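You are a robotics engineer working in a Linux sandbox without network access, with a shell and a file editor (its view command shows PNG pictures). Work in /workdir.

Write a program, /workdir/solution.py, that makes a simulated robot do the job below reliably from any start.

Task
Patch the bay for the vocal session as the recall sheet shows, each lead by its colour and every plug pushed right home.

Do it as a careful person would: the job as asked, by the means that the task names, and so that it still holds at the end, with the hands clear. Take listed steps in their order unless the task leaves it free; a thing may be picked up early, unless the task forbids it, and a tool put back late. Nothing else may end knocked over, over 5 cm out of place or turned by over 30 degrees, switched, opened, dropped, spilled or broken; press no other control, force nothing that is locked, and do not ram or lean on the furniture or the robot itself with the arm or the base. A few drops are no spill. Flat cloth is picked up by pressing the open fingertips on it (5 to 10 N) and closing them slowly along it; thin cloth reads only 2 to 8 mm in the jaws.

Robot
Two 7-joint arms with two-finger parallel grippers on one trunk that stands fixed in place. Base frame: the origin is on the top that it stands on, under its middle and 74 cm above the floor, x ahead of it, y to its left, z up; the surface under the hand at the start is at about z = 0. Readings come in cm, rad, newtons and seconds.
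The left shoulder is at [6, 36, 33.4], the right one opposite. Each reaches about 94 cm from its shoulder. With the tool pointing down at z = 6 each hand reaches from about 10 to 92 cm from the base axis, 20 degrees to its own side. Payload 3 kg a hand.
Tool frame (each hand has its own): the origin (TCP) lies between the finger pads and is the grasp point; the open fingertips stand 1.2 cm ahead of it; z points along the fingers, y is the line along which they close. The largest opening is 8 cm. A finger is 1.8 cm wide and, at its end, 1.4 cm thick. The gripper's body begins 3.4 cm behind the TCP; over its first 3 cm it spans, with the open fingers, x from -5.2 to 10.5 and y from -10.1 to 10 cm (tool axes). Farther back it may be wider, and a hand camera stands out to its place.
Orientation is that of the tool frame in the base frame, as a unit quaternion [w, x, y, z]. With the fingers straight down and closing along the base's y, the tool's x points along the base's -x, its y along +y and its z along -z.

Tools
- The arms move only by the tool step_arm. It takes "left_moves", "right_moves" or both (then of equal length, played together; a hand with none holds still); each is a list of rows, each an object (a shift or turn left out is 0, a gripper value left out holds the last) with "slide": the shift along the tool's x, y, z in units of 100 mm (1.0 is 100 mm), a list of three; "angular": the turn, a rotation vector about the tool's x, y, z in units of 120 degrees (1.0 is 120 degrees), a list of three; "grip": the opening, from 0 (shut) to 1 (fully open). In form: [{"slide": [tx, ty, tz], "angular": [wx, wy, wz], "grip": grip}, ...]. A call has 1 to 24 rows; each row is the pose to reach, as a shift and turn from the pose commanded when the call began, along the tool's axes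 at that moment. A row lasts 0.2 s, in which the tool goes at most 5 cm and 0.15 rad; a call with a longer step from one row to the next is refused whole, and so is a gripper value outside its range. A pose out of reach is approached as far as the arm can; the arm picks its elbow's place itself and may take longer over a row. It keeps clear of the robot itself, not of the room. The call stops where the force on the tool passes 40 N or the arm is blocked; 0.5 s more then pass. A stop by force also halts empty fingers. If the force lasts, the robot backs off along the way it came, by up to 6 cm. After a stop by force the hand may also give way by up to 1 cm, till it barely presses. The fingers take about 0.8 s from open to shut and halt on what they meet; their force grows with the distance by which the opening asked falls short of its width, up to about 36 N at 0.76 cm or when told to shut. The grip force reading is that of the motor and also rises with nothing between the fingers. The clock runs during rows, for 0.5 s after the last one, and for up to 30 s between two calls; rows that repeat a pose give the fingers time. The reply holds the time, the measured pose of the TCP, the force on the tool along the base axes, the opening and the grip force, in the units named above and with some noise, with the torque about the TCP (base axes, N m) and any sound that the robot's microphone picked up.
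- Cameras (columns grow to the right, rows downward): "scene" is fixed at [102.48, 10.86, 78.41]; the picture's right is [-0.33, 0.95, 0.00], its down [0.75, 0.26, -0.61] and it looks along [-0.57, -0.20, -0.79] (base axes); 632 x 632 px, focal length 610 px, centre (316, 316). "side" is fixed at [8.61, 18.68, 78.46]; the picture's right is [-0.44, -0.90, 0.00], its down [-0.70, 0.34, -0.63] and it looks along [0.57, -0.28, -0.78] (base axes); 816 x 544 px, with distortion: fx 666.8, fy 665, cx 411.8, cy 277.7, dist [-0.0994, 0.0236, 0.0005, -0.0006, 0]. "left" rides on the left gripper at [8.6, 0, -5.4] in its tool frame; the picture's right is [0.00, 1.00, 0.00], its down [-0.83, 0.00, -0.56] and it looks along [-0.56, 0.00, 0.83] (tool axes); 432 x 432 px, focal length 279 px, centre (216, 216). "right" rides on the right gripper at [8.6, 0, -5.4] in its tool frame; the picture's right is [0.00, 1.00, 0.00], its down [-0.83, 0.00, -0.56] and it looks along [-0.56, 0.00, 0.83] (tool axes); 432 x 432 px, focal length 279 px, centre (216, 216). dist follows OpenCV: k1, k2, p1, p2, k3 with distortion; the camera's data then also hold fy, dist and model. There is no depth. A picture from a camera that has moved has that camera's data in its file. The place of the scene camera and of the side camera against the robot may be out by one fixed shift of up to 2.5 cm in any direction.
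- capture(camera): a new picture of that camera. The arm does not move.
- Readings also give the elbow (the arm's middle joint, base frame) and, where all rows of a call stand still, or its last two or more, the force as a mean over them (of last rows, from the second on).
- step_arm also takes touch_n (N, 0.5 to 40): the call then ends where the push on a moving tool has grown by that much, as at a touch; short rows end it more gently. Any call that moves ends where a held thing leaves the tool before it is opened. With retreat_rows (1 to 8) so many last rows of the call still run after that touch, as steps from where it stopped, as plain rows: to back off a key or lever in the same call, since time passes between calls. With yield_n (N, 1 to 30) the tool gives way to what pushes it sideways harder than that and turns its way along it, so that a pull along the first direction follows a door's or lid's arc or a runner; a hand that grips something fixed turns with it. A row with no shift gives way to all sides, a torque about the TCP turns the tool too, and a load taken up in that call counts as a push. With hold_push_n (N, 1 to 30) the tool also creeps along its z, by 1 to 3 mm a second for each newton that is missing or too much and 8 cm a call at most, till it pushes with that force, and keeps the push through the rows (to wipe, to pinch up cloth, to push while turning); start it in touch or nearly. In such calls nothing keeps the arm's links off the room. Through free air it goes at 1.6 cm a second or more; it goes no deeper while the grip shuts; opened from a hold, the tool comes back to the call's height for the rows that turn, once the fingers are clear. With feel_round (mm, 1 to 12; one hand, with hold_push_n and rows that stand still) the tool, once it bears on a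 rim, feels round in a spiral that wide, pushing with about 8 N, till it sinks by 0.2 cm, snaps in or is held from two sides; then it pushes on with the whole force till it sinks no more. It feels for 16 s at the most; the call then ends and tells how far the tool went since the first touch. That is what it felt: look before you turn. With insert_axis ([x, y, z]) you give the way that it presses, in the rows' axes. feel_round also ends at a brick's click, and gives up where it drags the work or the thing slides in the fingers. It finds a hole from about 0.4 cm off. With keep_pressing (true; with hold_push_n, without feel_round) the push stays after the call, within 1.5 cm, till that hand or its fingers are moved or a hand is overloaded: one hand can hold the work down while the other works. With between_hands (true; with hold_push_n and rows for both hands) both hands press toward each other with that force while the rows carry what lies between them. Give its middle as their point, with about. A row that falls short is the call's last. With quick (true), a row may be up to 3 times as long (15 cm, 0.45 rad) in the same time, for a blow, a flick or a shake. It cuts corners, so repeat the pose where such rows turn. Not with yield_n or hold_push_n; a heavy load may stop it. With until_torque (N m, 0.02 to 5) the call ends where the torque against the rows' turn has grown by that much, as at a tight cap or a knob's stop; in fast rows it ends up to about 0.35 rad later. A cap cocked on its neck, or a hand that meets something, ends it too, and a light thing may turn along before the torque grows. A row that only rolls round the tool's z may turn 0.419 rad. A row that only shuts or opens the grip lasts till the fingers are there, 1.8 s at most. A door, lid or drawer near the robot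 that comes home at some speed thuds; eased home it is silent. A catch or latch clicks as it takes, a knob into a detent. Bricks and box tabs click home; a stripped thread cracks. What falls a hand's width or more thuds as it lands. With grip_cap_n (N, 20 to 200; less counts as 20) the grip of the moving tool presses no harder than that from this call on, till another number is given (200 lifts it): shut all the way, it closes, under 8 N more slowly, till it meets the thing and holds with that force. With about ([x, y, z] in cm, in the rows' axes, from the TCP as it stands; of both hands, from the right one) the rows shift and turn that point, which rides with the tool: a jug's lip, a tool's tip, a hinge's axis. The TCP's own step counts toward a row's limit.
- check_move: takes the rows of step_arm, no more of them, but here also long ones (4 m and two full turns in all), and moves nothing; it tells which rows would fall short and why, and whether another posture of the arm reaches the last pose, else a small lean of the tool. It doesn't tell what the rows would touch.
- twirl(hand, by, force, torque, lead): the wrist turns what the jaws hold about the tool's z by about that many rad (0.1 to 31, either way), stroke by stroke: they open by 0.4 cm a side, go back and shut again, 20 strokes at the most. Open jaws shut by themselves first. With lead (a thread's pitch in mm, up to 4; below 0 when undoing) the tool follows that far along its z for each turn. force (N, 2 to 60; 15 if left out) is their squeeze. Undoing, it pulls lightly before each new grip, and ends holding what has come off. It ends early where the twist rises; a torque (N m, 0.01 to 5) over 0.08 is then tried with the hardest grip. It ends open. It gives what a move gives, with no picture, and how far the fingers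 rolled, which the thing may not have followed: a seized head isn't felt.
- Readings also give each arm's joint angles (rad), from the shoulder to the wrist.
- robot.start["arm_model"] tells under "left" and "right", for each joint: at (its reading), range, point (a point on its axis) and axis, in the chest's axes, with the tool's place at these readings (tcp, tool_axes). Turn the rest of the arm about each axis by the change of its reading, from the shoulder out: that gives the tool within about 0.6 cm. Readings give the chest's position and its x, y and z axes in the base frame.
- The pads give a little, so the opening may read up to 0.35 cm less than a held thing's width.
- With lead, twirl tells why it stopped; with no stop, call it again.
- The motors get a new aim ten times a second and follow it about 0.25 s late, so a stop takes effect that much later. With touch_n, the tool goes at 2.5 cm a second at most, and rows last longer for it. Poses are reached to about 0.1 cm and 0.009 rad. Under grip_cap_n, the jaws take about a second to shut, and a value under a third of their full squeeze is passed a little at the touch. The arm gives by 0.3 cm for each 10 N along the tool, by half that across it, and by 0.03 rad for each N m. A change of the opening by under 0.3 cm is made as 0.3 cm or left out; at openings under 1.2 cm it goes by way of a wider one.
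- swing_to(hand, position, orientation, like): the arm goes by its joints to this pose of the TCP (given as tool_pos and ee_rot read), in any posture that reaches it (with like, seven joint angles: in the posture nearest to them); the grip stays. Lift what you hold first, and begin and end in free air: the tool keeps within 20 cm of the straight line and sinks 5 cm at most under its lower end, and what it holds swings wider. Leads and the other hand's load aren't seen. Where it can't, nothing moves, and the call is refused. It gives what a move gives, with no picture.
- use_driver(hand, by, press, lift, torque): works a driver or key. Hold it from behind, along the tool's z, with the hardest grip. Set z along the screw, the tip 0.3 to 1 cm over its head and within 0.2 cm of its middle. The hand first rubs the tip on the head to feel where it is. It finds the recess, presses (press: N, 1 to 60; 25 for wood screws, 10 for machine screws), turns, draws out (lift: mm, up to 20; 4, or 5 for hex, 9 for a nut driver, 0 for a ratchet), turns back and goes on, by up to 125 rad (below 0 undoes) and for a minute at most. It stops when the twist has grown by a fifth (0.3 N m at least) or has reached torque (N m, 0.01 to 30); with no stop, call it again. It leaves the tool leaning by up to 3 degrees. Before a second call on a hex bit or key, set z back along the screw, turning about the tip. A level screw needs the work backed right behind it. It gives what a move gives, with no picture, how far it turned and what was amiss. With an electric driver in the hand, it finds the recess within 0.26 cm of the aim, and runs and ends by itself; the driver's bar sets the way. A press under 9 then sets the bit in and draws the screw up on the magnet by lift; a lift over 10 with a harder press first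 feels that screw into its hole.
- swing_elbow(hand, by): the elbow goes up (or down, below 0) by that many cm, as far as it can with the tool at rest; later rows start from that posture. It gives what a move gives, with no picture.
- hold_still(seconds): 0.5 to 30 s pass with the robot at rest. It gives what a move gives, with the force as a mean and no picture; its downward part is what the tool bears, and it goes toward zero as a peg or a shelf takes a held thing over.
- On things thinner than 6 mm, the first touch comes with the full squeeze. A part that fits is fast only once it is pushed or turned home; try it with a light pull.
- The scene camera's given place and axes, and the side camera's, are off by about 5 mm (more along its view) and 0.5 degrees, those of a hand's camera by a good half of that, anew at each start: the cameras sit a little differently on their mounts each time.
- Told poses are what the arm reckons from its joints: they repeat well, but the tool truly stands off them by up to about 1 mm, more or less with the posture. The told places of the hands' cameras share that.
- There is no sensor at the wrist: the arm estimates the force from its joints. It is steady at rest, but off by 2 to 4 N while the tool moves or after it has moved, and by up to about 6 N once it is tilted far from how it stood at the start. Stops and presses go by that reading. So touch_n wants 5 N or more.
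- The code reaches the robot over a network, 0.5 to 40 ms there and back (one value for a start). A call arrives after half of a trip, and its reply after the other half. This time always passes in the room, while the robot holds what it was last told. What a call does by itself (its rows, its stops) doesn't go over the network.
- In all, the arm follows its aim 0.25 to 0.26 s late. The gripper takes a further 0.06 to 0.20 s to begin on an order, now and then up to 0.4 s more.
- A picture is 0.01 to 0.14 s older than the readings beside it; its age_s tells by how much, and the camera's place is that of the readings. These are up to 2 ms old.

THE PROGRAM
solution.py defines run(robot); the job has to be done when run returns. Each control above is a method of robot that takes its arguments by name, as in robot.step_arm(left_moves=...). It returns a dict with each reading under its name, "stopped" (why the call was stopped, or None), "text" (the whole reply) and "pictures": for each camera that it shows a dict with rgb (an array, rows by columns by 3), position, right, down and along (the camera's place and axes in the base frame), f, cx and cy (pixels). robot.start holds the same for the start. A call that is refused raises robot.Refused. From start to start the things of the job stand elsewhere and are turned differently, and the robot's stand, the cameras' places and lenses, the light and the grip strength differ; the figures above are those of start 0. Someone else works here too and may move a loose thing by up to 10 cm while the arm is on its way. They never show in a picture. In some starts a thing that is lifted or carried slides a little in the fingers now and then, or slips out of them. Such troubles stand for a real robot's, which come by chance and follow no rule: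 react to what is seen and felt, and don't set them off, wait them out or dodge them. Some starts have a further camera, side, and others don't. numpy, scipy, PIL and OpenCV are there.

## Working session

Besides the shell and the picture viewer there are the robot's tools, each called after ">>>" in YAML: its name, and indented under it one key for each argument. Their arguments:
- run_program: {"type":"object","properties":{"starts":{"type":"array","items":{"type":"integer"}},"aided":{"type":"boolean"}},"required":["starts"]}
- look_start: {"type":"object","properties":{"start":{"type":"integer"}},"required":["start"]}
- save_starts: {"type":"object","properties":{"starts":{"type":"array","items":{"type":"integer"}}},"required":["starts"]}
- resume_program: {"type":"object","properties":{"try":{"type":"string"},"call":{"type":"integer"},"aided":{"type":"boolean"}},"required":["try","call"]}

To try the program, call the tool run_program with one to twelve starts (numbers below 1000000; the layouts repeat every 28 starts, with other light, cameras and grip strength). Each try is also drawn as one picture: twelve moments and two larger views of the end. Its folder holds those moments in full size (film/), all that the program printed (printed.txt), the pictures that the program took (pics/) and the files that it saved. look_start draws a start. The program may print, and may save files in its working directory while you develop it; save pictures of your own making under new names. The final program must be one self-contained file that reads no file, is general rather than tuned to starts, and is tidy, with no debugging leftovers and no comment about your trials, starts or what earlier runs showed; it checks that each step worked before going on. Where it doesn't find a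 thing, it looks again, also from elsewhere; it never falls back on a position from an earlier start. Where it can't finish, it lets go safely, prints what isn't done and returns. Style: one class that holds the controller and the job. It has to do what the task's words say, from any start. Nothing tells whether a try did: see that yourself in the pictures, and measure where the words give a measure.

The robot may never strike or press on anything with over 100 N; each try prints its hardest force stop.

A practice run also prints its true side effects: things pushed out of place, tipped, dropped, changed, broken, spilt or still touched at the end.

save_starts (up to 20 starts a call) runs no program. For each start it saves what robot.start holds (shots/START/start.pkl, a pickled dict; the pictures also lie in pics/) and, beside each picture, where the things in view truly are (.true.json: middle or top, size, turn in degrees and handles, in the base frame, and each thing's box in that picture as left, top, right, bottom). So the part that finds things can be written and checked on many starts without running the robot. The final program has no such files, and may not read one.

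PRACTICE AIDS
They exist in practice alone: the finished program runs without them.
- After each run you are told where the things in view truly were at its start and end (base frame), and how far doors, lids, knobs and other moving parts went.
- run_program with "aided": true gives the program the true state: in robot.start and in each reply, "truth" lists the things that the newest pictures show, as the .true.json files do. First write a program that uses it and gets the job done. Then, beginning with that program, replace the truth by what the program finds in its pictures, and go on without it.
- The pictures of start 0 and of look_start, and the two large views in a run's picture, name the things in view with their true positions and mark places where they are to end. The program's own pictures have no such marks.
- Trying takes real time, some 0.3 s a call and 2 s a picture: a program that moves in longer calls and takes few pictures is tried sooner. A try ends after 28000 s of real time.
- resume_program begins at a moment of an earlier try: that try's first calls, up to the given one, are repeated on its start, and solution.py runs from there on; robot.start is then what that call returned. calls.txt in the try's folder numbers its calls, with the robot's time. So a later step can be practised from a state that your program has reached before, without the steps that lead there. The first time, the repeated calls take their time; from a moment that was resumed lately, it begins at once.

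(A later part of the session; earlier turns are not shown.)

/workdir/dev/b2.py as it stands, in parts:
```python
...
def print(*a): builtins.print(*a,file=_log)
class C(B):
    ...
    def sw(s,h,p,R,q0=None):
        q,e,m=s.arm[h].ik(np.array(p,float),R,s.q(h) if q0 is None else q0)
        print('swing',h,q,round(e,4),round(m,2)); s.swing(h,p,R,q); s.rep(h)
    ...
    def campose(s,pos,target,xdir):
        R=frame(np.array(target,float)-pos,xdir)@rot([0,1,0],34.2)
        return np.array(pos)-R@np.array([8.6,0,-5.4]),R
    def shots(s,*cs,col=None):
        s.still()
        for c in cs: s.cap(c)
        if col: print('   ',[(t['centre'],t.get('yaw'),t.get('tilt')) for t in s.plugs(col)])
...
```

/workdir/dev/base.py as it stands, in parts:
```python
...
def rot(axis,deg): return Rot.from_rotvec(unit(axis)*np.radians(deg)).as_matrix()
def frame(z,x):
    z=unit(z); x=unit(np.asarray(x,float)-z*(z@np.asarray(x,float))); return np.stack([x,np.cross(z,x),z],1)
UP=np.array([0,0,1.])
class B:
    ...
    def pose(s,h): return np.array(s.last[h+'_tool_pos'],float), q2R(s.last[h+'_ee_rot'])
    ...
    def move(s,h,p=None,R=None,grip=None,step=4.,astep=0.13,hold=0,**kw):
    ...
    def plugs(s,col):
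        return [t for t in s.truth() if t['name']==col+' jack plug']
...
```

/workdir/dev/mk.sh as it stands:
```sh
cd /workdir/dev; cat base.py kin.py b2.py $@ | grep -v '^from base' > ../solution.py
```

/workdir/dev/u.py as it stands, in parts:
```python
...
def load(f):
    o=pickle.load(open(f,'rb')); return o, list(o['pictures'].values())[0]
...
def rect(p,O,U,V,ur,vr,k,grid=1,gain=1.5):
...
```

View /workdir/start0/pics/000_scene.png

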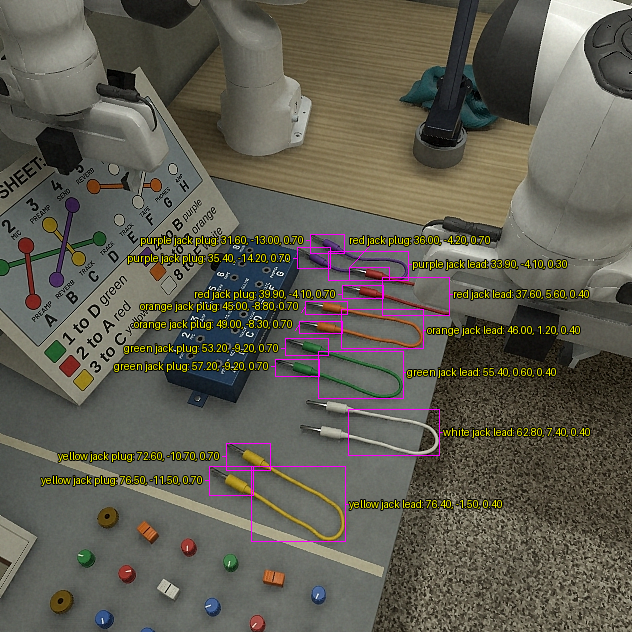

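```bash
cd /workdir; cat dev/e5.py dev/e6.py dev/e7.py; cat dev/t1.py; cat dev/v.py dev/mont.py; ls runs/010_start0 runs/009_start0 runs/005_start0; cat runs/010_start0/log.txt
```

```text
def sock(i,j): return np.array([62.9-3.1*i,-23.15+4.2*j,5.0])
HUE=dict(red=0,orange=23,yellow=48,green=135,purple=270)
def proj(p,P):
    d=np.asarray(P,float)-np.array(p['position']); x=d@p['right']; y=d@p['down']; z=d@p['along']
    return np.stack([p['f']*x/z+p['cx']-.5,p['f']*y/z+p['cy']-.5],-1)
def run(robot):
    b=C(robot); t=time.time()
    V={66.03:0,64.62:1,49.65:2,54.36:3}[robot.start['left_tool_pos'][0]]
    b.move('right',[30,-40,40],D)
    OBS=b.campose([30,-27,30],[55,-16,10],[-1,0,0])
    b.sw('right',*OBS); qo=b.q('right')
    def push(h,z):
        for k in range(4):
            p=b.cmd[h][0].copy(); p[2]=z-0.7
            b.move(h,p,step=0.3,hold=2); b.rep(h)
            if b.pose(h)[0][2]<z+0.15: break
            z-=0.15
    def first(col,k,i):
        b.shots('scene')
        pl=sorted(b.plugs(col),key=lambda t:t['centre'][0])[k]
        Y=rot(UP,pl['yaw']-180); d=Y@[0,-1,0]
        R=Y@frame([0,-1,-1],UP); P=np.array(pl['centre'])-1.3*d; P[2]=1.6
        b.sw('left',P+[0,6,10],R,[0.43, 0.81, 0.27, 1.83, 1.48, 0.44, 0.78])
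        b.move('left',P+[0,0,2],grip=2.6)
        b.move('left',P,touch_n=8); b.rep('left')
        b.move('left',grip=0)
        b.move('left',[np.clip(P[0],40,65),-4,11.5])
        R=frame([0,-1,-1],-UP)
        b.move('left',R=b.cmd['left'][1]@rot(UP,170),astep=.4)
        S=sock(i,1); T=S+[0,0.9,4.9]
        b.move('left',T+[0,12,1.],R)
        b.move('left',T+[0,0,1.],step=2)
        push('left',6.7)
        b.move('left',grip=2.0)
        b.move('left',b.cmd['left'][0]+[0,12,6]); b.shots('right',col=col)
    def second(col,i):
        h='left' if V==0 else 'right'; o='right' if V==0 else 'left'
        pl=min(b.plugs(col),key=lambda t:t['centre'][2]); c=np.array(pl['centre'])
        az=np.radians(np.arange(0,360,10)); tl=np.radians(pl['tilt'])
        U=np.stack([np.sin(tl)*np.cos(az),np.sin(tl)*np.sin(az),0*az+np.cos(tl)],1); sc=0
        for dx in(-8,8):
            b.move('left',*b.campose(c+[dx*.8-4,15,8],c+[0,0,3],-UP)); b.shots('left'); p=b.last['pictures']['left']
            hsv=cv2.cvtColor(p['rgb'].astype('f4'),cv2.COLOR_RGB2HSV)
            m=cv2.GaussianBlur(((abs((hsv[...,0]-HUE[col]+180)%360-180)<(12 if HUE[col]<60 else 30))&(hsv[...,1]>.4)).astype('f4'),(0,0),3)
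            s2=0
            for off in np.arange(-8,9,2):
                s2=np.maximum(s2,cv2.remap(m,(proj(p,c+U[:,None]*np.arange(0,6,.3)[None,:,None])+[off,0]).astype('f4'),None,1).sum(1))
            sc=sc+s2
        u=U[np.argmax(sc)]; print('axis',u)
        if V:
            b.move('left',*b.campose([45,14,22],[55,-20,12],-UP))
        lean=[25,10,30,10][V]
        z=rot([1,0,0],-lean)@-UP
        y=unit(np.array([1,0,0])-u*u[0]); z=unit(z-y*(y@z))
        R=frame(z,np.cross(y,z)*(1 if V!=2 else -1))
        G=c+2.0*u
        if V:
            q0=b.arm[h].at.copy(); q0[6]=1.5 if V!=2 else -1
            b.sw(h,[G[0],-6,32],R,q0)
        b.move(h,G+[0,9,4],R,grip=3.)
        b.move(h,G+[0,3,0.5],R)
        b.move(h,G,step=1,touch_n=10); b.rep(h); b.shots(h,o,col=col)
        b.move(h,grip=0); b.rep(h)
        R=frame(rot([1,0,0],-lean)@-UP,[0,1 if V!=2 else -1,0])
        P=G+[0,3,7]; tl=[]
        for a in(-25,25):
            b.move(h,P,rot([1,0,0],a*.5)@R); b.shots(h,col=col); pl=max(b.plugs(col),key=lambda t:t['centre'][2]); tl.append(pl['tilt'])
        a=min(np.arange(-45,45,.5),key=lambda a:(abs(a+12.5)-tl[0])**2+(abs(a-12.5)-tl[1])**2); print('pitch',a,tl)
        R=rot([1,0,0],a)@R
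        S=sock(i,0)
        b.move(h,[(P[0]+S[0])/2,-15,24],R)
        for yaw in[[],[90,90],[-90,-90],[90]][V]:
            R=rot(UP,yaw)@R; b.move(h,R=R)
        b.move(h,S+[0,0,19]); b.shots(h,o,col=col); b.rep(h)
        b.move(h,S+[0,0,6.7],touch_n=12); b.rep(h); b.shots(h,o,'scene',col=col)
        pl=max(b.plugs(col),key=lambda t:t['centre'][2]); off=np.array(pl['centre'])-b.cmd[h][0]
        b.move(h,S+[0,0,3.8]-off)
        push(h,5.4-off[2]); b.shots(h,o,'side',col=col)
        b.move(h,grip=2.0)
        b.move(h,S+[0,0,24],step=1.5); b.rep(h)
        if V: b.sw(h,*OBS,qo)
        else: b.move(h,[55,5,28])
        b.shots('right','side',col=col)
    for col,k,i,j in(('green',1,3,0),('red',0,0,1),('orange',1,2,2),('purple',0,1,3)):
        print('=====',col,b.n)
        first(col,k,i); second(col,j)
    print(time.time()-t)
def run(robot):
    b=C(robot); h='left'; b.rep(h)
    b.move(h,grip=2.0); b.rep(h); b.shots('left',col='green'); b.still(3); b.shots('left',col='green')
    p=b.cmd[h][0]
    for dz in(1,2,4,7,11,16,21):
        b.move(h,p+[0,0,dz],step=1.5); b.rep(h); b.shots('right',col='green')
def run(robot):
    b=C(robot)
    b.move('right',[40,-35,45],D)
    b.move('left',*b.campose([62,5,45],[10,0,30],[0,1,0])); b.shots('left')
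    b.move('left',*b.campose([50,25,45],[10,0,30],[-1,1,0])); b.shots('left')
    b.move('left',*b.campose([45,15,50],[5,0,55],[-.3,1,0])); b.shots('left')
    b.move('left',*b.campose([50,15,50],[30,-60,30],[-1,0,0])); b.shots('left')
    b.move('left',*b.campose([72,-3,22],[86,-5,0],[-1,0,0])); b.shots('left')
    b.move('left',*b.campose([70,8,8],[86,-5,1],-UP)); b.shots('left')
    o=robot.check_move(left_moves=[dict(slide=[0,0,3]),dict(slide=[0,0,-1],angular=[0,0,1.4])]); print(o)
    o=robot.check_move(left_moves=[dict(slide=[0,0,-1])]); print(o)
from u import *
from scipy.optimize import least_squares
d='../runs/005_start0/'
def holes(p,z=5):
    out={}
    for i in range(8):
        for j in range(2):
            c=np.array([63.2-3.2*i,-23.3+4.3*j,z])
            for it in range(3):
                r=0.9 if it==0 else 0.5
                a,b=np.meshgrid(np.arange(-r,r+.01,.03),np.arange(-r,r+.01,.03))
                P=c+np.stack([a,b,a*0],-1); uv=proj(p,P).astype('f4')
                g=cv2.remap(p['rgb'].max(2).astype('f4'),uv,None,cv2.INTER_LINEAR)
                if uv.min()<0 or uv.max()>431: break
                gb=cv2.GaussianBlur(g,(0,0),4)
                w=np.clip((gb.min()+np.percentile(g,70))/2-g,0,None)*(a*a+b*b<r*r)+1e-9
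                if it==0: w=(gb==gb.min())*1.
                c=c+[(w*a).sum()/w.sum(),(w*b).sum()/w.sum(),0]
            else: out[i,j]=proj(p,c)
    return out
def res(x,cal):
    r=[]
    for p,h in zip(pics,H):
        q=dict(p)
        M=np.stack([p['right'],p['down'],p['along']],1); q['position']=p['position']+M@x[6:9]; M=M@Rot.from_rotvec(x[9:12]).as_matrix()
        q['right'],q['down'],q['along']=M.T
        if cal: q['f']=p['f']*(1+x[12])
        for (i,j),uv in h.items():
            r+=list(proj(q,x[:3]+rot(UP,x[3])@[-i*x[4],j*x[5],0])-uv)
    r+=list(x[6:9]/.3*.1)+list(x[9:12]/.005*.1)
    return np.array(r)
for hand in('left','right'):
  pics=[load(f)[1] for f in sorted(glob.glob(d+f'c*{hand}.pkl'))]
  H=[holes(p) for p in pics]
  for cal in(0,1):
    s=least_squares(res,[63.,-23.2,5,0,3.15,4.3]+[0]*(6+cal),args=(cal,),loss='cauchy',f_scale=.5)
    print(hand,np.round(s.x,4).tolist(),np.median(abs(s.fun)),len(s.fun))
    k=0
    for h in H:
        r=s.fun[k:k+2*len(h)].reshape(-1,2);k+=2*len(h)
        if len(h) and not cal: print(len(h),np.median(r,0),np.median(abs(r-np.median(r,0))).round(2))
import sys
from u import *
d=sys.argv[1]; cols=int(sys.argv[2]); size=int(sys.argv[3]); ims=[]
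for a in sys.argv[4:]:
    lo,hi=(a.split('-')+[a])[:2]
    for k in range(int(lo),int(hi)+1):
        for f in glob.glob(f'/workdir/runs/{d}/c{k:03d}*.pkl'):
            im=cv2.convertScaleAbs(load(f)[1]['rgb'][:,:,::-1],alpha=1.4); cv2.putText(im,f.split('/')[-1][:-4],(3,16),0,0.6,(0,255,255),1); ims.append(im)
mont(ims,'/workdir/tmp/m.png',cols,size)
import sys, cv2, numpy as np
def mont(files,out,cols=3,size=600):
    ims=[]
    for f in files:
        im=cv2.imread(f) if isinstance(f,str) else f
        k=size/max(im.shape[:2]); im=cv2.resize(im,None,fx=k,fy=k,interpolation=cv2.INTER_CUBIC if k>1 else cv2.INTER_AREA)
        c=np.zeros((size,size,3),'u1'); c[:im.shape[0],:im.shape[1]]=im[:size,:size]
        if isinstance(f,str): cv2.putText(c,f.split('/')[-1][:-4],(3,14),0,0.5,(0,255,255),1)
        ims.append(c)
    while len(ims)%cols: ims.append(ims[0]*0)
    cv2.imwrite(out,np.vstack([np.hstack(ims[i:i+cols]) for i in range(0,len(ims),cols)]))
if __name__=='__main__': mont(sys.argv[3:],'/workdir/tmp/m.png',int(sys.argv[1]),int(sys.argv[2]))
runs/005_start0:
c000_left.pkl
c001_left.pkl
c002_left.pkl
c003_left.pkl
c004_left.pkl
c005_left.pkl
c006_left.pkl
c007_left.pkl
c008_left.pkl
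c009_left.pkl
c010_scene.pkl
c011_side.pkl
c012_right.pkl
c013_right.pkl
c014_right.pkl
c015_right.pkl
c016_right.pkl
c017_right.pkl
c018_right.pkl
calls.txt
film
film.png
pics
printed.txt
solution.py

runs/009_start0:
c000_left.pkl
c001_left.pkl
c002_right.pkl
c003_right.pkl
c004_right.pkl
c005_right.pkl
c006_right.pkl
c007_right.pkl
c008_right.pkl
calls.txt
film
film.png
log.txt
pics
printed.txt
solution.py

runs/010_start0:
c000_left.pkl
c001_left.pkl
c002_left.pkl
c003_left.pkl
c004_left.pkl
c005_left.pkl
calls.txt
film
film.png
log.txt
pics
printed.txt
solution.py
fell short
fell short
{'stopped': None, 'text': 'left hand would fall short: row 1, 2 (row 1: the arm is stretched; short by 17.0 cm and 0.0 rad; another posture of the arm reaches the last pose)', 'left hand would fall short': 'row 1, 2 (row 1: the arm is stretched; short by 17.0 cm and 0.0 rad; another posture of the arm reaches the last pose)', 'truth': [{'name': 'green jack lead', 'centre': [55.4, 0.6, 0.4], 'corners': [[54.0, 5.6, 0.3], [53.2, -6.0, 0.7], [57.2, -6.0, 0.7], [56.9, 5.6, 0.3]], 'top_z': 0.7}, {'name': 'green jack plug', 'centre': [57.2, -9.2, 0.7], 'size': [1.4, 1.4, 6.8], 'yaw': 179.0, 'tilt': 90, 'foot_top_z': [0.0, 1.4]}, {'name': 'green jack plug', 'centre': [53.2, -9.2, 0.7], 'size': [1.4, 1.4, 6.8], 'yaw': 179.0, 'tilt': 90, 'foot_top_z': [0.0, 1.4]}, {'name': 'red jack lead', 'centre': [37.6, 5.6, 0.4], 'corners': [[39.0, 10.9, 0.3], [36.4, 11.0, 0.3], [35.8, -1.0, 0.7], [39.8, -0.9, 0.7]], 'top_z': 0.7}, {'name': 'red jack plug', 'centre': [39.9, -4.1, 0.7], 'size': [1.4, 1.4, 6.8], 'yaw': -178.0, 'tilt': 90, 'foot_top_z': [0.0, 1.4]}, {'name': 'red jack plug', 'centre': [36.0, -4.2, 0.7], 'size': [1.4, 1.4, 6.8], 'yaw': -178.0, 'tilt': 91, 'foot_top_z': [0.0, 1.5]}, {'name': 'yellow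 jack lead', 'centre': [76.4, -1.5, 0.4], 'corners': [[76.0, 3.7, 0.3], [73.2, -7.6, 0.7], [77.1, -8.3, 0.7], [79.3, 3.5, 0.3]], 'top_z': 0.7}, {'name': 'yellow jack plug', 'centre': [76.5, -11.5, 0.7], 'size': [1.4, 1.4, 6.8], 'yaw': 169.0, 'tilt': 90, 'foot_top_z': [0.0, 1.4]}, {'name': 'yellow jack plug', 'centre': [72.6, -10.7, 0.7], 'size': [1.4, 1.4, 6.8], 'yaw': 169.0, 'tilt': 90, 'foot_top_z': [0.0, 1.4]}, {'name': 'purple jack lead', 'centre': [33.9, -4.1, 0.3], 'corners': [[34.9, 1.2, 0.3], [31.7, 0.9, 0.3], [32.6, -10.0, 0.7], [36.4, -11.1, 0.7]], 'top_z': 0.7}, {'name': 'purple jack plug', 'centre': [35.4, -14.2, 0.7], 'size': [1.4, 1.4, 6.8], 'yaw': 163.0, 'tilt': 90, 'foot_top_z': [0.0, 1.4]}, {'name': 'purple jack plug', 'centre': [31.6, -13.0, 0.7], 'size': [1.4, 1.4, 6.8], 'yaw': 163.0, 'tilt': 90, 'foot_top_z': [0.0, 1.4]}, {'name': 'orange jack lead', 'centre': [46.0, 1.2, 0.4], 'corners': [[47.2, 6.8, 0.3], [44.0, 6.0, 0.3], [44.6, -5.6, 0.7], [48.6, -5.2, 0.7]], 'top_z': 0.7}, {'name': 'orange jack plug', 'centre': [49.0, -8.3, 0.7], 'size': [1.4, 1.4, 6.8], 'yaw': -174.0, 'tilt': 90, 'foot_top_z': [0.0, 1.4]}, {'name': 'orange jack plug', 'centre': [45.0, -8.8, 0.7], 'size': [1.4, 1.4, 6.8], 'yaw': -174.0, 'tilt': 90, 'foot_top_z': [0.0, 1.4]}, {'name': 'white jack lead', 'centre': [62.8, 7.4, 0.4], 'corners': [[63.6, 12.6, 0.2], [60.7, 12.2, 0.2], [61.5, 0.6, 0.7], [65.5, 1.1, 0.7]], 'top_z': 0.7}], 'pictures': {}}
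{'stopped': None, 'text': 'every row is in reach', 'every row is in reach': '', 'truth': [{'name': 'green jack lead', 'centre': [55.4, 0.6, 0.4], 'corners': [[54.0, 5.6, 0.3], [53.2, -6.0, 0.7], [57.2, -6.0, 0.7], [56.9, 5.6, 0.3]], 'top_z': 0.7}, {'name': 'green jack plug', 'centre': [57.2, -9.2, 0.7], 'size': [1.4, 1.4, 6.8], 'yaw': 179.0, 'tilt': 90, 'foot_top_z': [0.0, 1.4]}, {'name': 'green jack plug', 'centre': [53.2, -9.2, 0.7], 'size': [1.4, 1.4, 6.8], 'yaw': 179.0, 'tilt': 90, 'foot_top_z': [0.0, 1.4]}, {'name': 'red jack lead', 'centre': [37.6, 5.6, 0.4], 'corners': [[39.0, 10.9, 0.3], [36.4, 11.0, 0.3], [35.8, -1.0, 0.7], [39.8, -0.9, 0.7]], 'top_z': 0.7}, {'name': 'red jack plug', 'centre': [39.9, -4.1, 0.7], 'size': [1.4, 1.4, 6.8], 'yaw': -178.0, 'tilt': 90, 'foot_top_z': [0.0, 1.4]}, {'name': 'red jack plug', 'centre': [36.0, -4.2, 0.7], 'size': [1.4, 1.4, 6.8], 'yaw': -178.0, 'tilt': 91, 'foot_top_z': [0.0, 1.5]}, {'name': 'yellow jack lead', 'centre': [76.4, -1.5, 0.4], 'corners': [[76.0, 3.7, 0.3], [73.2, -7.6, 0.7], [77.1, -8.3, 0.7], [79.3, 3.5, 0.3]], 'top_z': 0.7}, {'name': 'yellow jack plug', 'centre': [76.5, -11.5, 0.7], 'size': [1.4, 1.4, 6.8], 'yaw': 169.0, 'tilt': 90, 'foot_top_z': [0.0, 1.4]}, {'name': 'yellow jack plug', 'centre': [72.6, -10.7, 0.7], 'size': [1.4, 1.4, 6.8], 'yaw': 169.0, 'tilt': 90, 'foot_top_z': [0.0, 1.4]}, {'name': 'purple jack lead', 'centre': [33.9, -4.1, 0.3], 'corners': [[34.9, 1.2, 0.3], [31.7, 0.9, 0.3], [32.6, -10.0, 0.7], [36.4, -11.1, 0.7]], 'top_z': 0.7}, {'name': 'purple jack plug', 'centre': [35.4, -14.2, 0.7], 'size': [1.4, 1.4, 6.8], 'yaw': 163.0, 'tilt': 90, 'foot_top_z': [0.0, 1.4]}, {'name': 'purple jack plug', 'centre': [31.6, -13.0, 0.7], 'size': [1.4, 1.4, 6.8], 'yaw': 163.0, 'tilt': 90, 'foot_top_z':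 [0.0, 1.4]}, {'name': 'orange jack lead', 'centre': [46.0, 1.2, 0.4], 'corners': [[47.2, 6.8, 0.3], [44.0, 6.0, 0.3], [44.6, -5.6, 0.7], [48.6, -5.2, 0.7]], 'top_z': 0.7}, {'name': 'orange jack plug', 'centre': [49.0, -8.3, 0.7], 'size': [1.4, 1.4, 6.8], 'yaw': -174.0, 'tilt': 90, 'foot_top_z': [0.0, 1.4]}, {'name': 'orange jack plug', 'centre': [45.0, -8.8, 0.7], 'size': [1.4, 1.4, 6.8], 'yaw': -174.0, 'tilt': 90, 'foot_top_z': [0.0, 1.4]}, {'name': 'white jack lead', 'centre': [62.8, 7.4, 0.4], 'corners': [[63.6, 12.6, 0.2], [60.7, 12.2, 0.2], [61.5, 0.6, 0.7], [65.5, 1.1, 0.7]], 'top_z': 0.7}], 'pictures': {}}
```

```bash
cd /workdir; ls shots/0 shots/0/pics; cat shots/0/pics/*scene*.true.json | head -c 3500; python3 -c "
import pickle
o=pickle.load(open('shots/0/start.pkl','rb')); print(o.keys()); print(o['arm_model'])"
```

```text
shots/0:
pics
start.pkl

shots/0/pics:
000_left.json
000_left.png
000_left.true.json
000_right.json
000_right.png
000_right.true.json
000_scene.json
000_scene.png
000_scene.true.json
000_side.json
000_side.png
000_side.true.json
{"time_s": 0.0, "things": [{"name": "green jack lead", "centre": [55.4, 0.6, 0.4], "corners": [[54.0, 5.6, 0.3], [53.2, -6.0, 0.7], [57.2, -6.0, 0.7], [56.9, 5.6, 0.3]], "top_z": 0.7, "box": [318, 351, 403, 398]}, {"name": "green jack plug", "centre": [57.2, -9.2, 0.7], "size": [1.4, 1.4, 6.8], "yaw": 179.0, "tilt": 90, "foot_top_z": [0.0, 1.4], "box": [275, 359, 319, 376]}, {"name": "green jack plug", "centre": [53.2, -9.2, 0.7], "size": [1.4, 1.4, 6.8], "yaw": 179.0, "tilt": 90, "foot_top_z": [0.0, 1.4], "box": [285, 338, 328, 355]}, {"name": "red jack lead", "centre": [37.6, 5.6, 0.4], "corners": [[39.0, 10.9, 0.3], [36.4, 11.0, 0.3], [35.8, -1.0, 0.7], [39.8, -0.9, 0.7]], "top_z": 0.7, "box": [382, 277, 449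, 315]}, {"name": "red jack plug", "centre": [39.9, -4.1, 0.7], "size": [1.4, 1.4, 6.8], "yaw": -178.0, "tilt": 90, "foot_top_z": [0.0, 1.4], "box": [342, 285, 383, 298]}, {"name": "red jack plug", "centre": [36.0, -4.2, 0.7], "size": [1.4, 1.4, 6.8], "yaw": -178.0, "tilt": 91, "foot_top_z": [0.0, 1.5], "box": [349, 267, 389, 280]}, {"name": "yellow jack lead", "centre": [76.4, -1.5, 0.4], "corners": [[76.0, 3.7, 0.3], [73.2, -7.6, 0.7], [77.1, -8.3, 0.7], [79.3, 3.5, 0.3]], "top_z": 0.7, "box": [251, 466, 345, 541]}, {"name": "yellow jack plug", "centre": [76.5, -11.5, 0.7], "size": [1.4, 1.4, 6.8], "yaw": 169.0, "tilt": 90, "foot_top_z": [0.0, 1.4], "box": [209, 466, 253, 495]}, {"name": "yellow jack plug", "centre": [72.6, -10.7, 0.7], "size": [1.4, 1.4, 6.8], "yaw": 169.0, "tilt": 90, "foot_top_z": [0.0, 1.4], "box": [226, 443, 270, 470]}, {"name": "purple jack lead", "centre": [33.9, -4.1, 0.3], "corners": [[34.9, 1.2, 0.3], [31.7, 0.9, 0.3], [32.6, -10.0, 0.7], [36.4, -11.1, 0.7]], "top_z": 0.7, "box": [328, 251, 408, 280]}, {"name": "purple jack plug", "centre": [35.4, -14.2, 0.7], "size": [1.4, 1.4, 6.8], "yaw": 163.0, "tilt": 90, "foot_top_z": [0.0, 1.4], "box": [297, 247, 330, 268]}, {"name": "purple jack plug", "centre": [31.6, -13.0, 0.7], "size": [1.4, 1.4, 6.8], "yaw": 163.0, "tilt": 90, "foot_top_z": [0.0, 1.4], "box": [310, 234, 344, 253]}, {"name": "orange jack lead", "centre": [46.0, 1.2, 0.4], "corners": [[47.2, 6.8, 0.3], [44.0, 6.0, 0.3], [44.6, -5.6, 0.7], [48.6, -5.2, 0.7]], "top_z": 0.7, "box": [341, 309, 423, 348]}, {"name": "orange jack plug", "centre": [49.0, -8.3, 0.7], "size": [1.4, 1.4, 6.8], "yaw": -174.0, "tilt": 90, "foot_top_z": [0.0, 1.4], "box": [299, 321, 342, 333]}, {"name": "orange jack plug", "centre": [45.0, -8.8, 0.7], "size": [1.4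, 1.4, 6.8], "yaw": -174.0, "tilt": 90, "foot_top_z": [0.0, 1.4], "box": [305, 301, 347, 314]}, {"name": "white jack lead", "centre": [62.8, 7.4, 0.4], "corners": [[63.6, 12.6, 0.2], [60.7, 12.2, 0.2], [61.5, 0.6, 0.7], [65.5, 1.1, 0.7]], "top_z": 0.7, "box": [348, 409, 439, 455]}]}dict_keys(['stopped', 'text', 'time_s', 'left_tool_pos', 'left_ee_rot', 'left_contact_force', 'left_torque', 'left_gripper_width', 'left_grip_force', 'left_joint angles', 'left_elbow', 'right_tool_pos', 'right_ee_rot', 'right_contact_force', 'right_torque', 'right_gripper_width', 'right_grip_force', 'right_joint angles', 'right_elbow', 'chest position', 'chest axes', 'pictures', 'arm_model'])
{'left': {'at': [0.23771, 0.26616, 0.08692, 1.75999, -0.02548, 1.11666, 0.33231], 'range': [[-2.86234, 2.86234], [-1.72788, 1.72788], [-2.86234, 2.86234], [0.10472, 3.03687], [-2.86234, 2.86234], [-0.57596, 3.12414], [-3.64774, 2.07694]], 'point': [[6.0, 36.0, 0.0], [6.0, 36.0, 0.0], [14.08, 34.04, 30.49], [21.62, 31.48, 28.33], [57.72, 19.23, 18.89], [57.72, 19.23, 18.89], [66.04, 16.36, 8.18]], 'axis': [[0.0, 0.0, -1.0], [0.2354, 0.9719, 0.0], [-0.2557, 0.0619, -0.9648], [0.3159, 0.9485, -0.0228], [-0.8493, 0.2934, 0.4388], [0.3266, 0.9452, 0.0001], [0.0002, -0.0002, 1.0]], 'slides': [False, False, False, False, False, False, False], 'tcp': [66.03, 16.36, -1.82], 'tool_axes': [[-1.0, 0.0004, 0.0002], [0.0004, 1.0, 0.0002], [-0.0002, 0.0002, -1.0]]}, 'right': {'at': [0.01571, -0.10594, 0.00628, 2.30017, 0.00052, 0.94649, 0.02251], 'range': [[-2.86234, 2.86234], [-1.72788, 1.72788], [-2.86234, 2.86234], [0.10472, 3.03687], [-2.86234, 2.86234], [-0.57596, 3.12414], [-3.64774, 2.07694]], 'point': [[6.0, -36.0, 0.0], [6.0, -36.0, 0.0], [2.66, -36.05, 31.43], [10.86, -35.87, 32.3], [46.84, -35.09, 16.57], [46.84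, -35.09, 16.57], [55.65, -34.9, 5.88]], 'axis': [[0.0, 0.0, 1.0], [-0.0157, 0.9999, 0.0], [-0.1057, -0.0017, 0.9944], [-0.0219, 0.9998, -0.0007], [0.8116, 0.0174, -0.5839], [-0.0217, 0.9998, -0.0003], [0.0007, -0.0003, -1.0]], 'slides': [False, False, False, False, False, False, False], 'tcp': [55.66, -34.91, -4.12], 'tool_axes': [[-1.0, 0.0008, -0.0007], [0.0008, 1.0, -0.0003], [0.0007, -0.0003, -1.0]]}}
```

```bash
cd /workdir/dev; python3 - <<'E'
from u import *
ims=[]
for s in range(28):
    o=pickle.load(open(f'../shots/{s}/start.pkl','rb')); p=o['pictures']['scene']
    im=rect(p,[0,0,0.7],np.array([-1,0,0]),np.array([0,1,0]),(-90,-18),(-34,18),6.5,grid=0,gain=1.4)
    cv2.putText(im,str(s),(3,16),0,0.6,(0,255,255),1)
    ims.append(im)
for k in range(2):
    a=ims[k*16:k*16+16]
    cv2.imwrite(f'../tmp/lay{k}.png',np.vstack([np.hstack(a[i:i+4]) for i in range(0,len(a),4)]))
E
```

```text
(no output)
```

View /workdir/tmp/lay0.png

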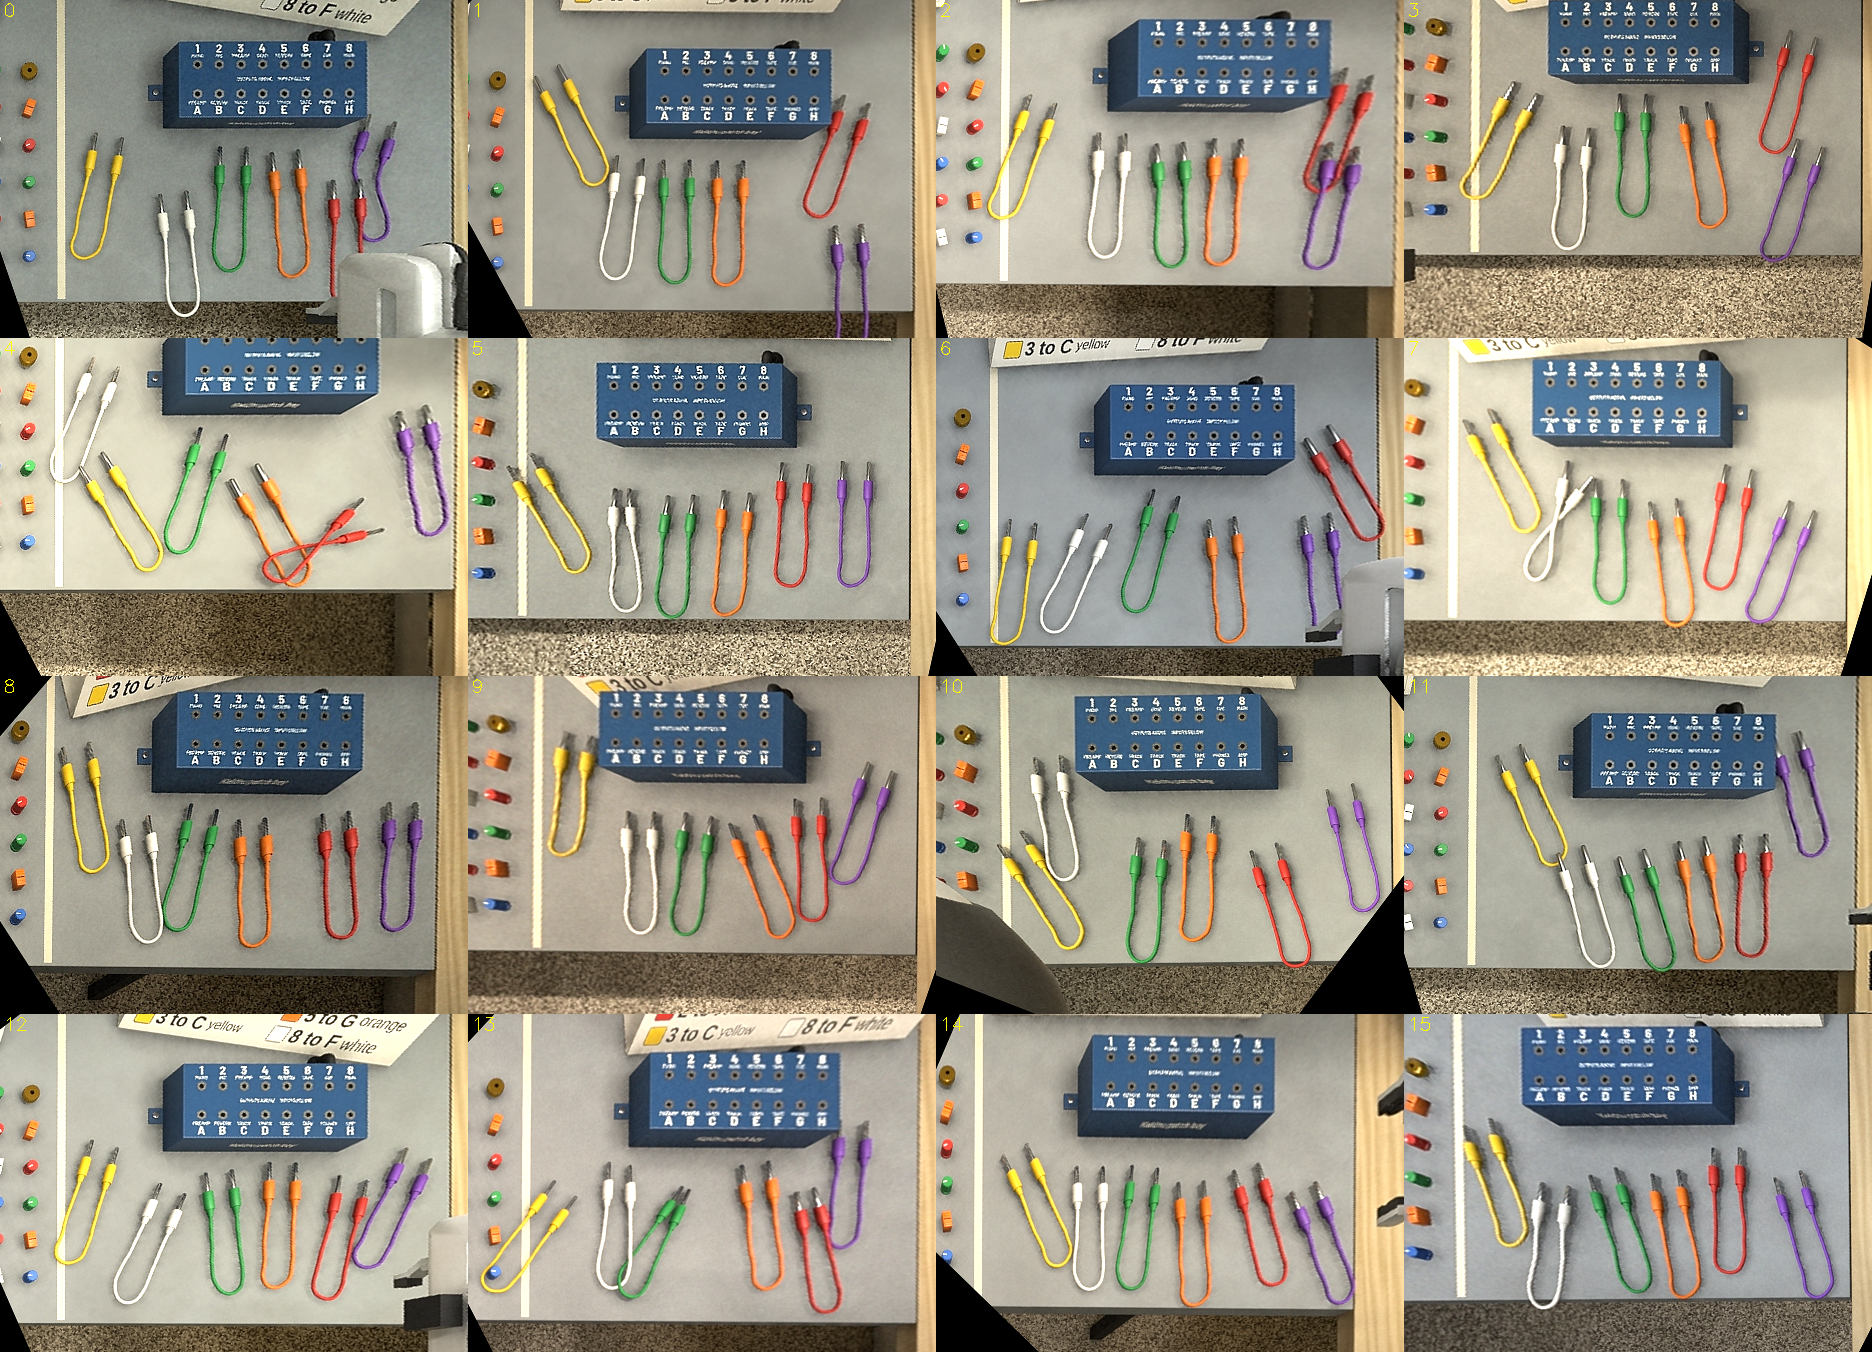

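View /workdir/runs/008_start28/film.png

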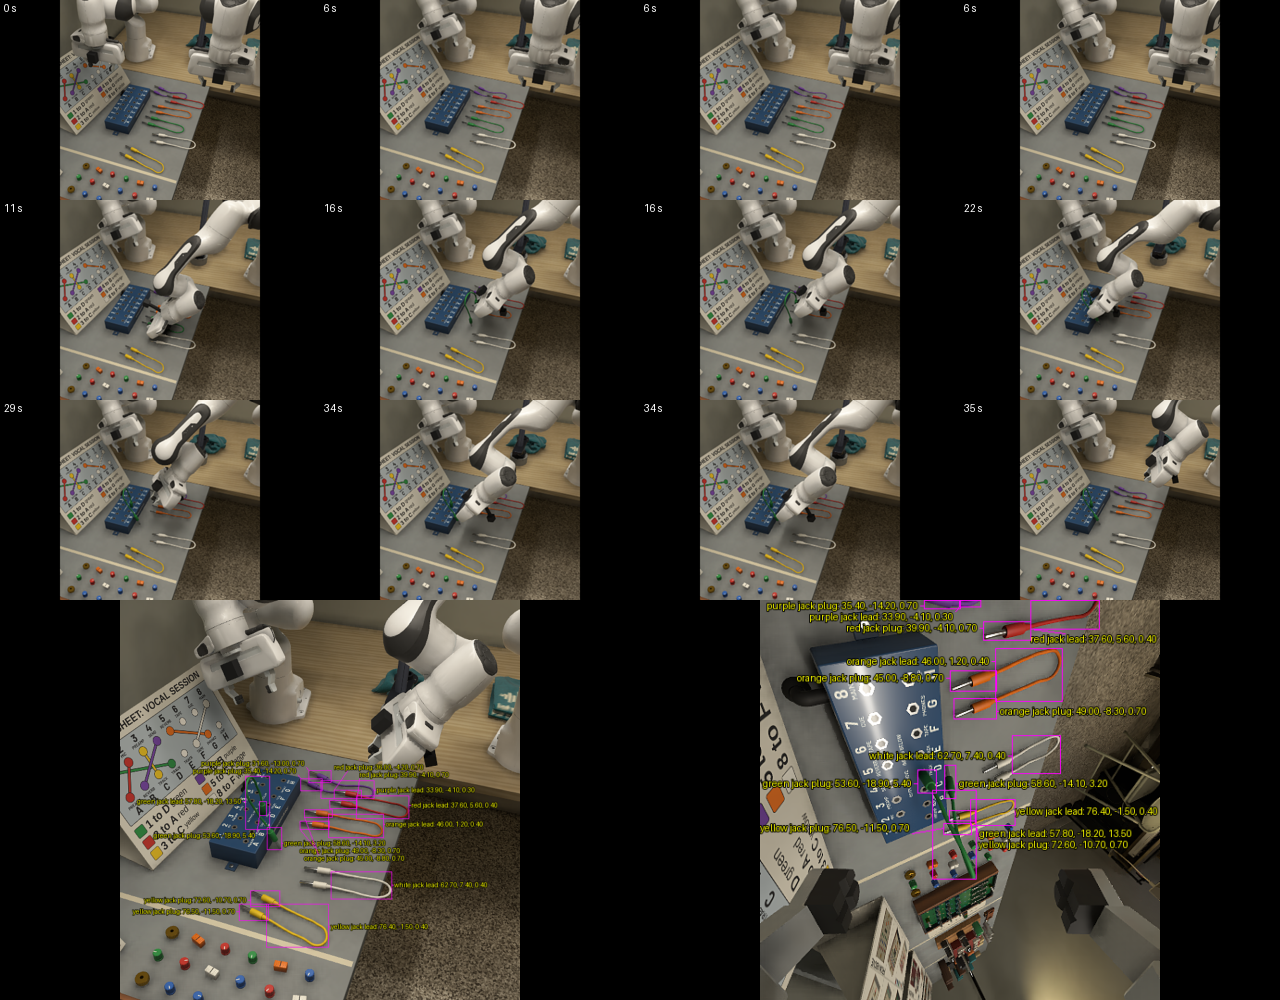

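```bash
cd /workdir/dev; cat > e8.py <<'E'
def sock(i,j): return np.array([62.9-3.1*i,-23.15+4.2*j,5.0])
def run(robot):
    b=C(robot); t=time.time(); h='left'; col='green'
    V={66.03:0,64.62:1,49.65:2,54.36:3}[robot.start['left_tool_pos'][0]]
    b.move('right',[30,-40,40],D)
    OBS=b.campose([30,-20,22],[55,-16,8],[-1,0,0])
    b.sw('right',*OBS)
    b.shots('scene')
    pl=sorted(b.plugs(col),key=lambda t:t['centre'][0])[1]
    Y=rot(UP,pl['yaw']-180); d=Y@[0,-1,0]
    R=Y@frame([0,-1,-1],UP); P=np.array(pl['centre'])-1.3*d; P[2]=1.45
    b.sw(h,P+[0,6,10],R,[0.43, 0.81, 0.27, 1.83, 1.48, 0.44, 0.78])
    b.move(h,P+[0,0,2],grip=2.6,hold=3); b.rep(h)
    for z in(1.7,1.55,1.45,1.35):
        b.move(h,[P[0],P[1],z],hold=3); b.rep(h,z)
    b.move(h,grip=0); b.rep(h)
    b.move(h,[np.clip(P[0],40,65),-4,11.5])
    R=frame([0,-1,-1],-UP)
    b.move(h,R=b.cmd[h][1]@rot(UP,170),astep=.4)
    S=sock(3,1); T=S+[0,0.8,4.8]
    b.move(h,T+[0,12,1.],R)
    b.move(h,T+[0,0,1.],step=2)
    def held(): return np.array(max(b.plugs(col),key=lambda t:t['centre'][2])['centre'])
    def rep(tag):
        L=b.last; print(tag,'cmd',b.cmd[h][0],'pos',L[h+'_tool_pos'],'F',np.array(L[h+'_contact_force'])-F0,'plug',held(),max(b.plugs(col),key=lambda t:t['centre'][2]).get('tilt'),(L['stopped'] or '')[:150],L.get('sound',''))
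    Cm=R@np.diag([.015,.015,.03])@R.T
    offs=[[(0,0),(.1,0),(.2,0),(.3,0)],[(0,0),(0,.15),(0,-.15),(0,.25),(0,-.25)],[(0,0),(-.15,0),(-.25,0),(-.35,0)],[(0,0),(.3,0),(0,.5)]][V]
    for n,o in enumerate(offs):
        b.shots('right','left'); F0=np.array(b.last[h+'_contact_force'])
        off=held()-b.pose(h)[0]; print('=== offset',o,'inhand',off,'F0',F0)
        H=S+[o[0],o[1],0.4]-off
        b.move(h,H+[0,0,3.5],hold=3); rep('above')
        if V==3:
            b.move(h,H+[0,0,3.1],hold=1)
            b.move(h,hold=3,hold_push_n=30,feel_round=6,insert_axis=(R.T@-UP).tolist()); rep('feel'); print(b.last['text'][:900])
        else:
            for dz in(2.8,2.5,2.0,1.5):
                b.move(h,H+[0,0,dz],step=.3,hold=3); rep(dz)
                if b.last[h+'_contact_force'][2]-F0[2]>14 and dz>1.8: break
            else:
                H[:2]=S[:2]-off[:2]
                for dz,F in((1.2,10),(1,15),(.8,20),(.4,20),(0,20),(0,26),(0,32),(0,0)):
                    b.move(h,H+[0,0,dz]+Cm@[0,0,-F],step=.3,hold=3); rep((dz,F))
        H[:2]=S[:2]-off[:2]
        if n==0:
            b.shots('right','left')
            for dz in(.2,.4,.6,.8,1.,1.3,1.6):
                b.move(h,H+[0,0,dz],step=.3,hold=3); rep(('pull',dz))
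        b.move(h,H+[0,0,4],step=.5)
    print(time.time()-t)
E
sh mk.sh e8.py
```

```text
(no output)
```

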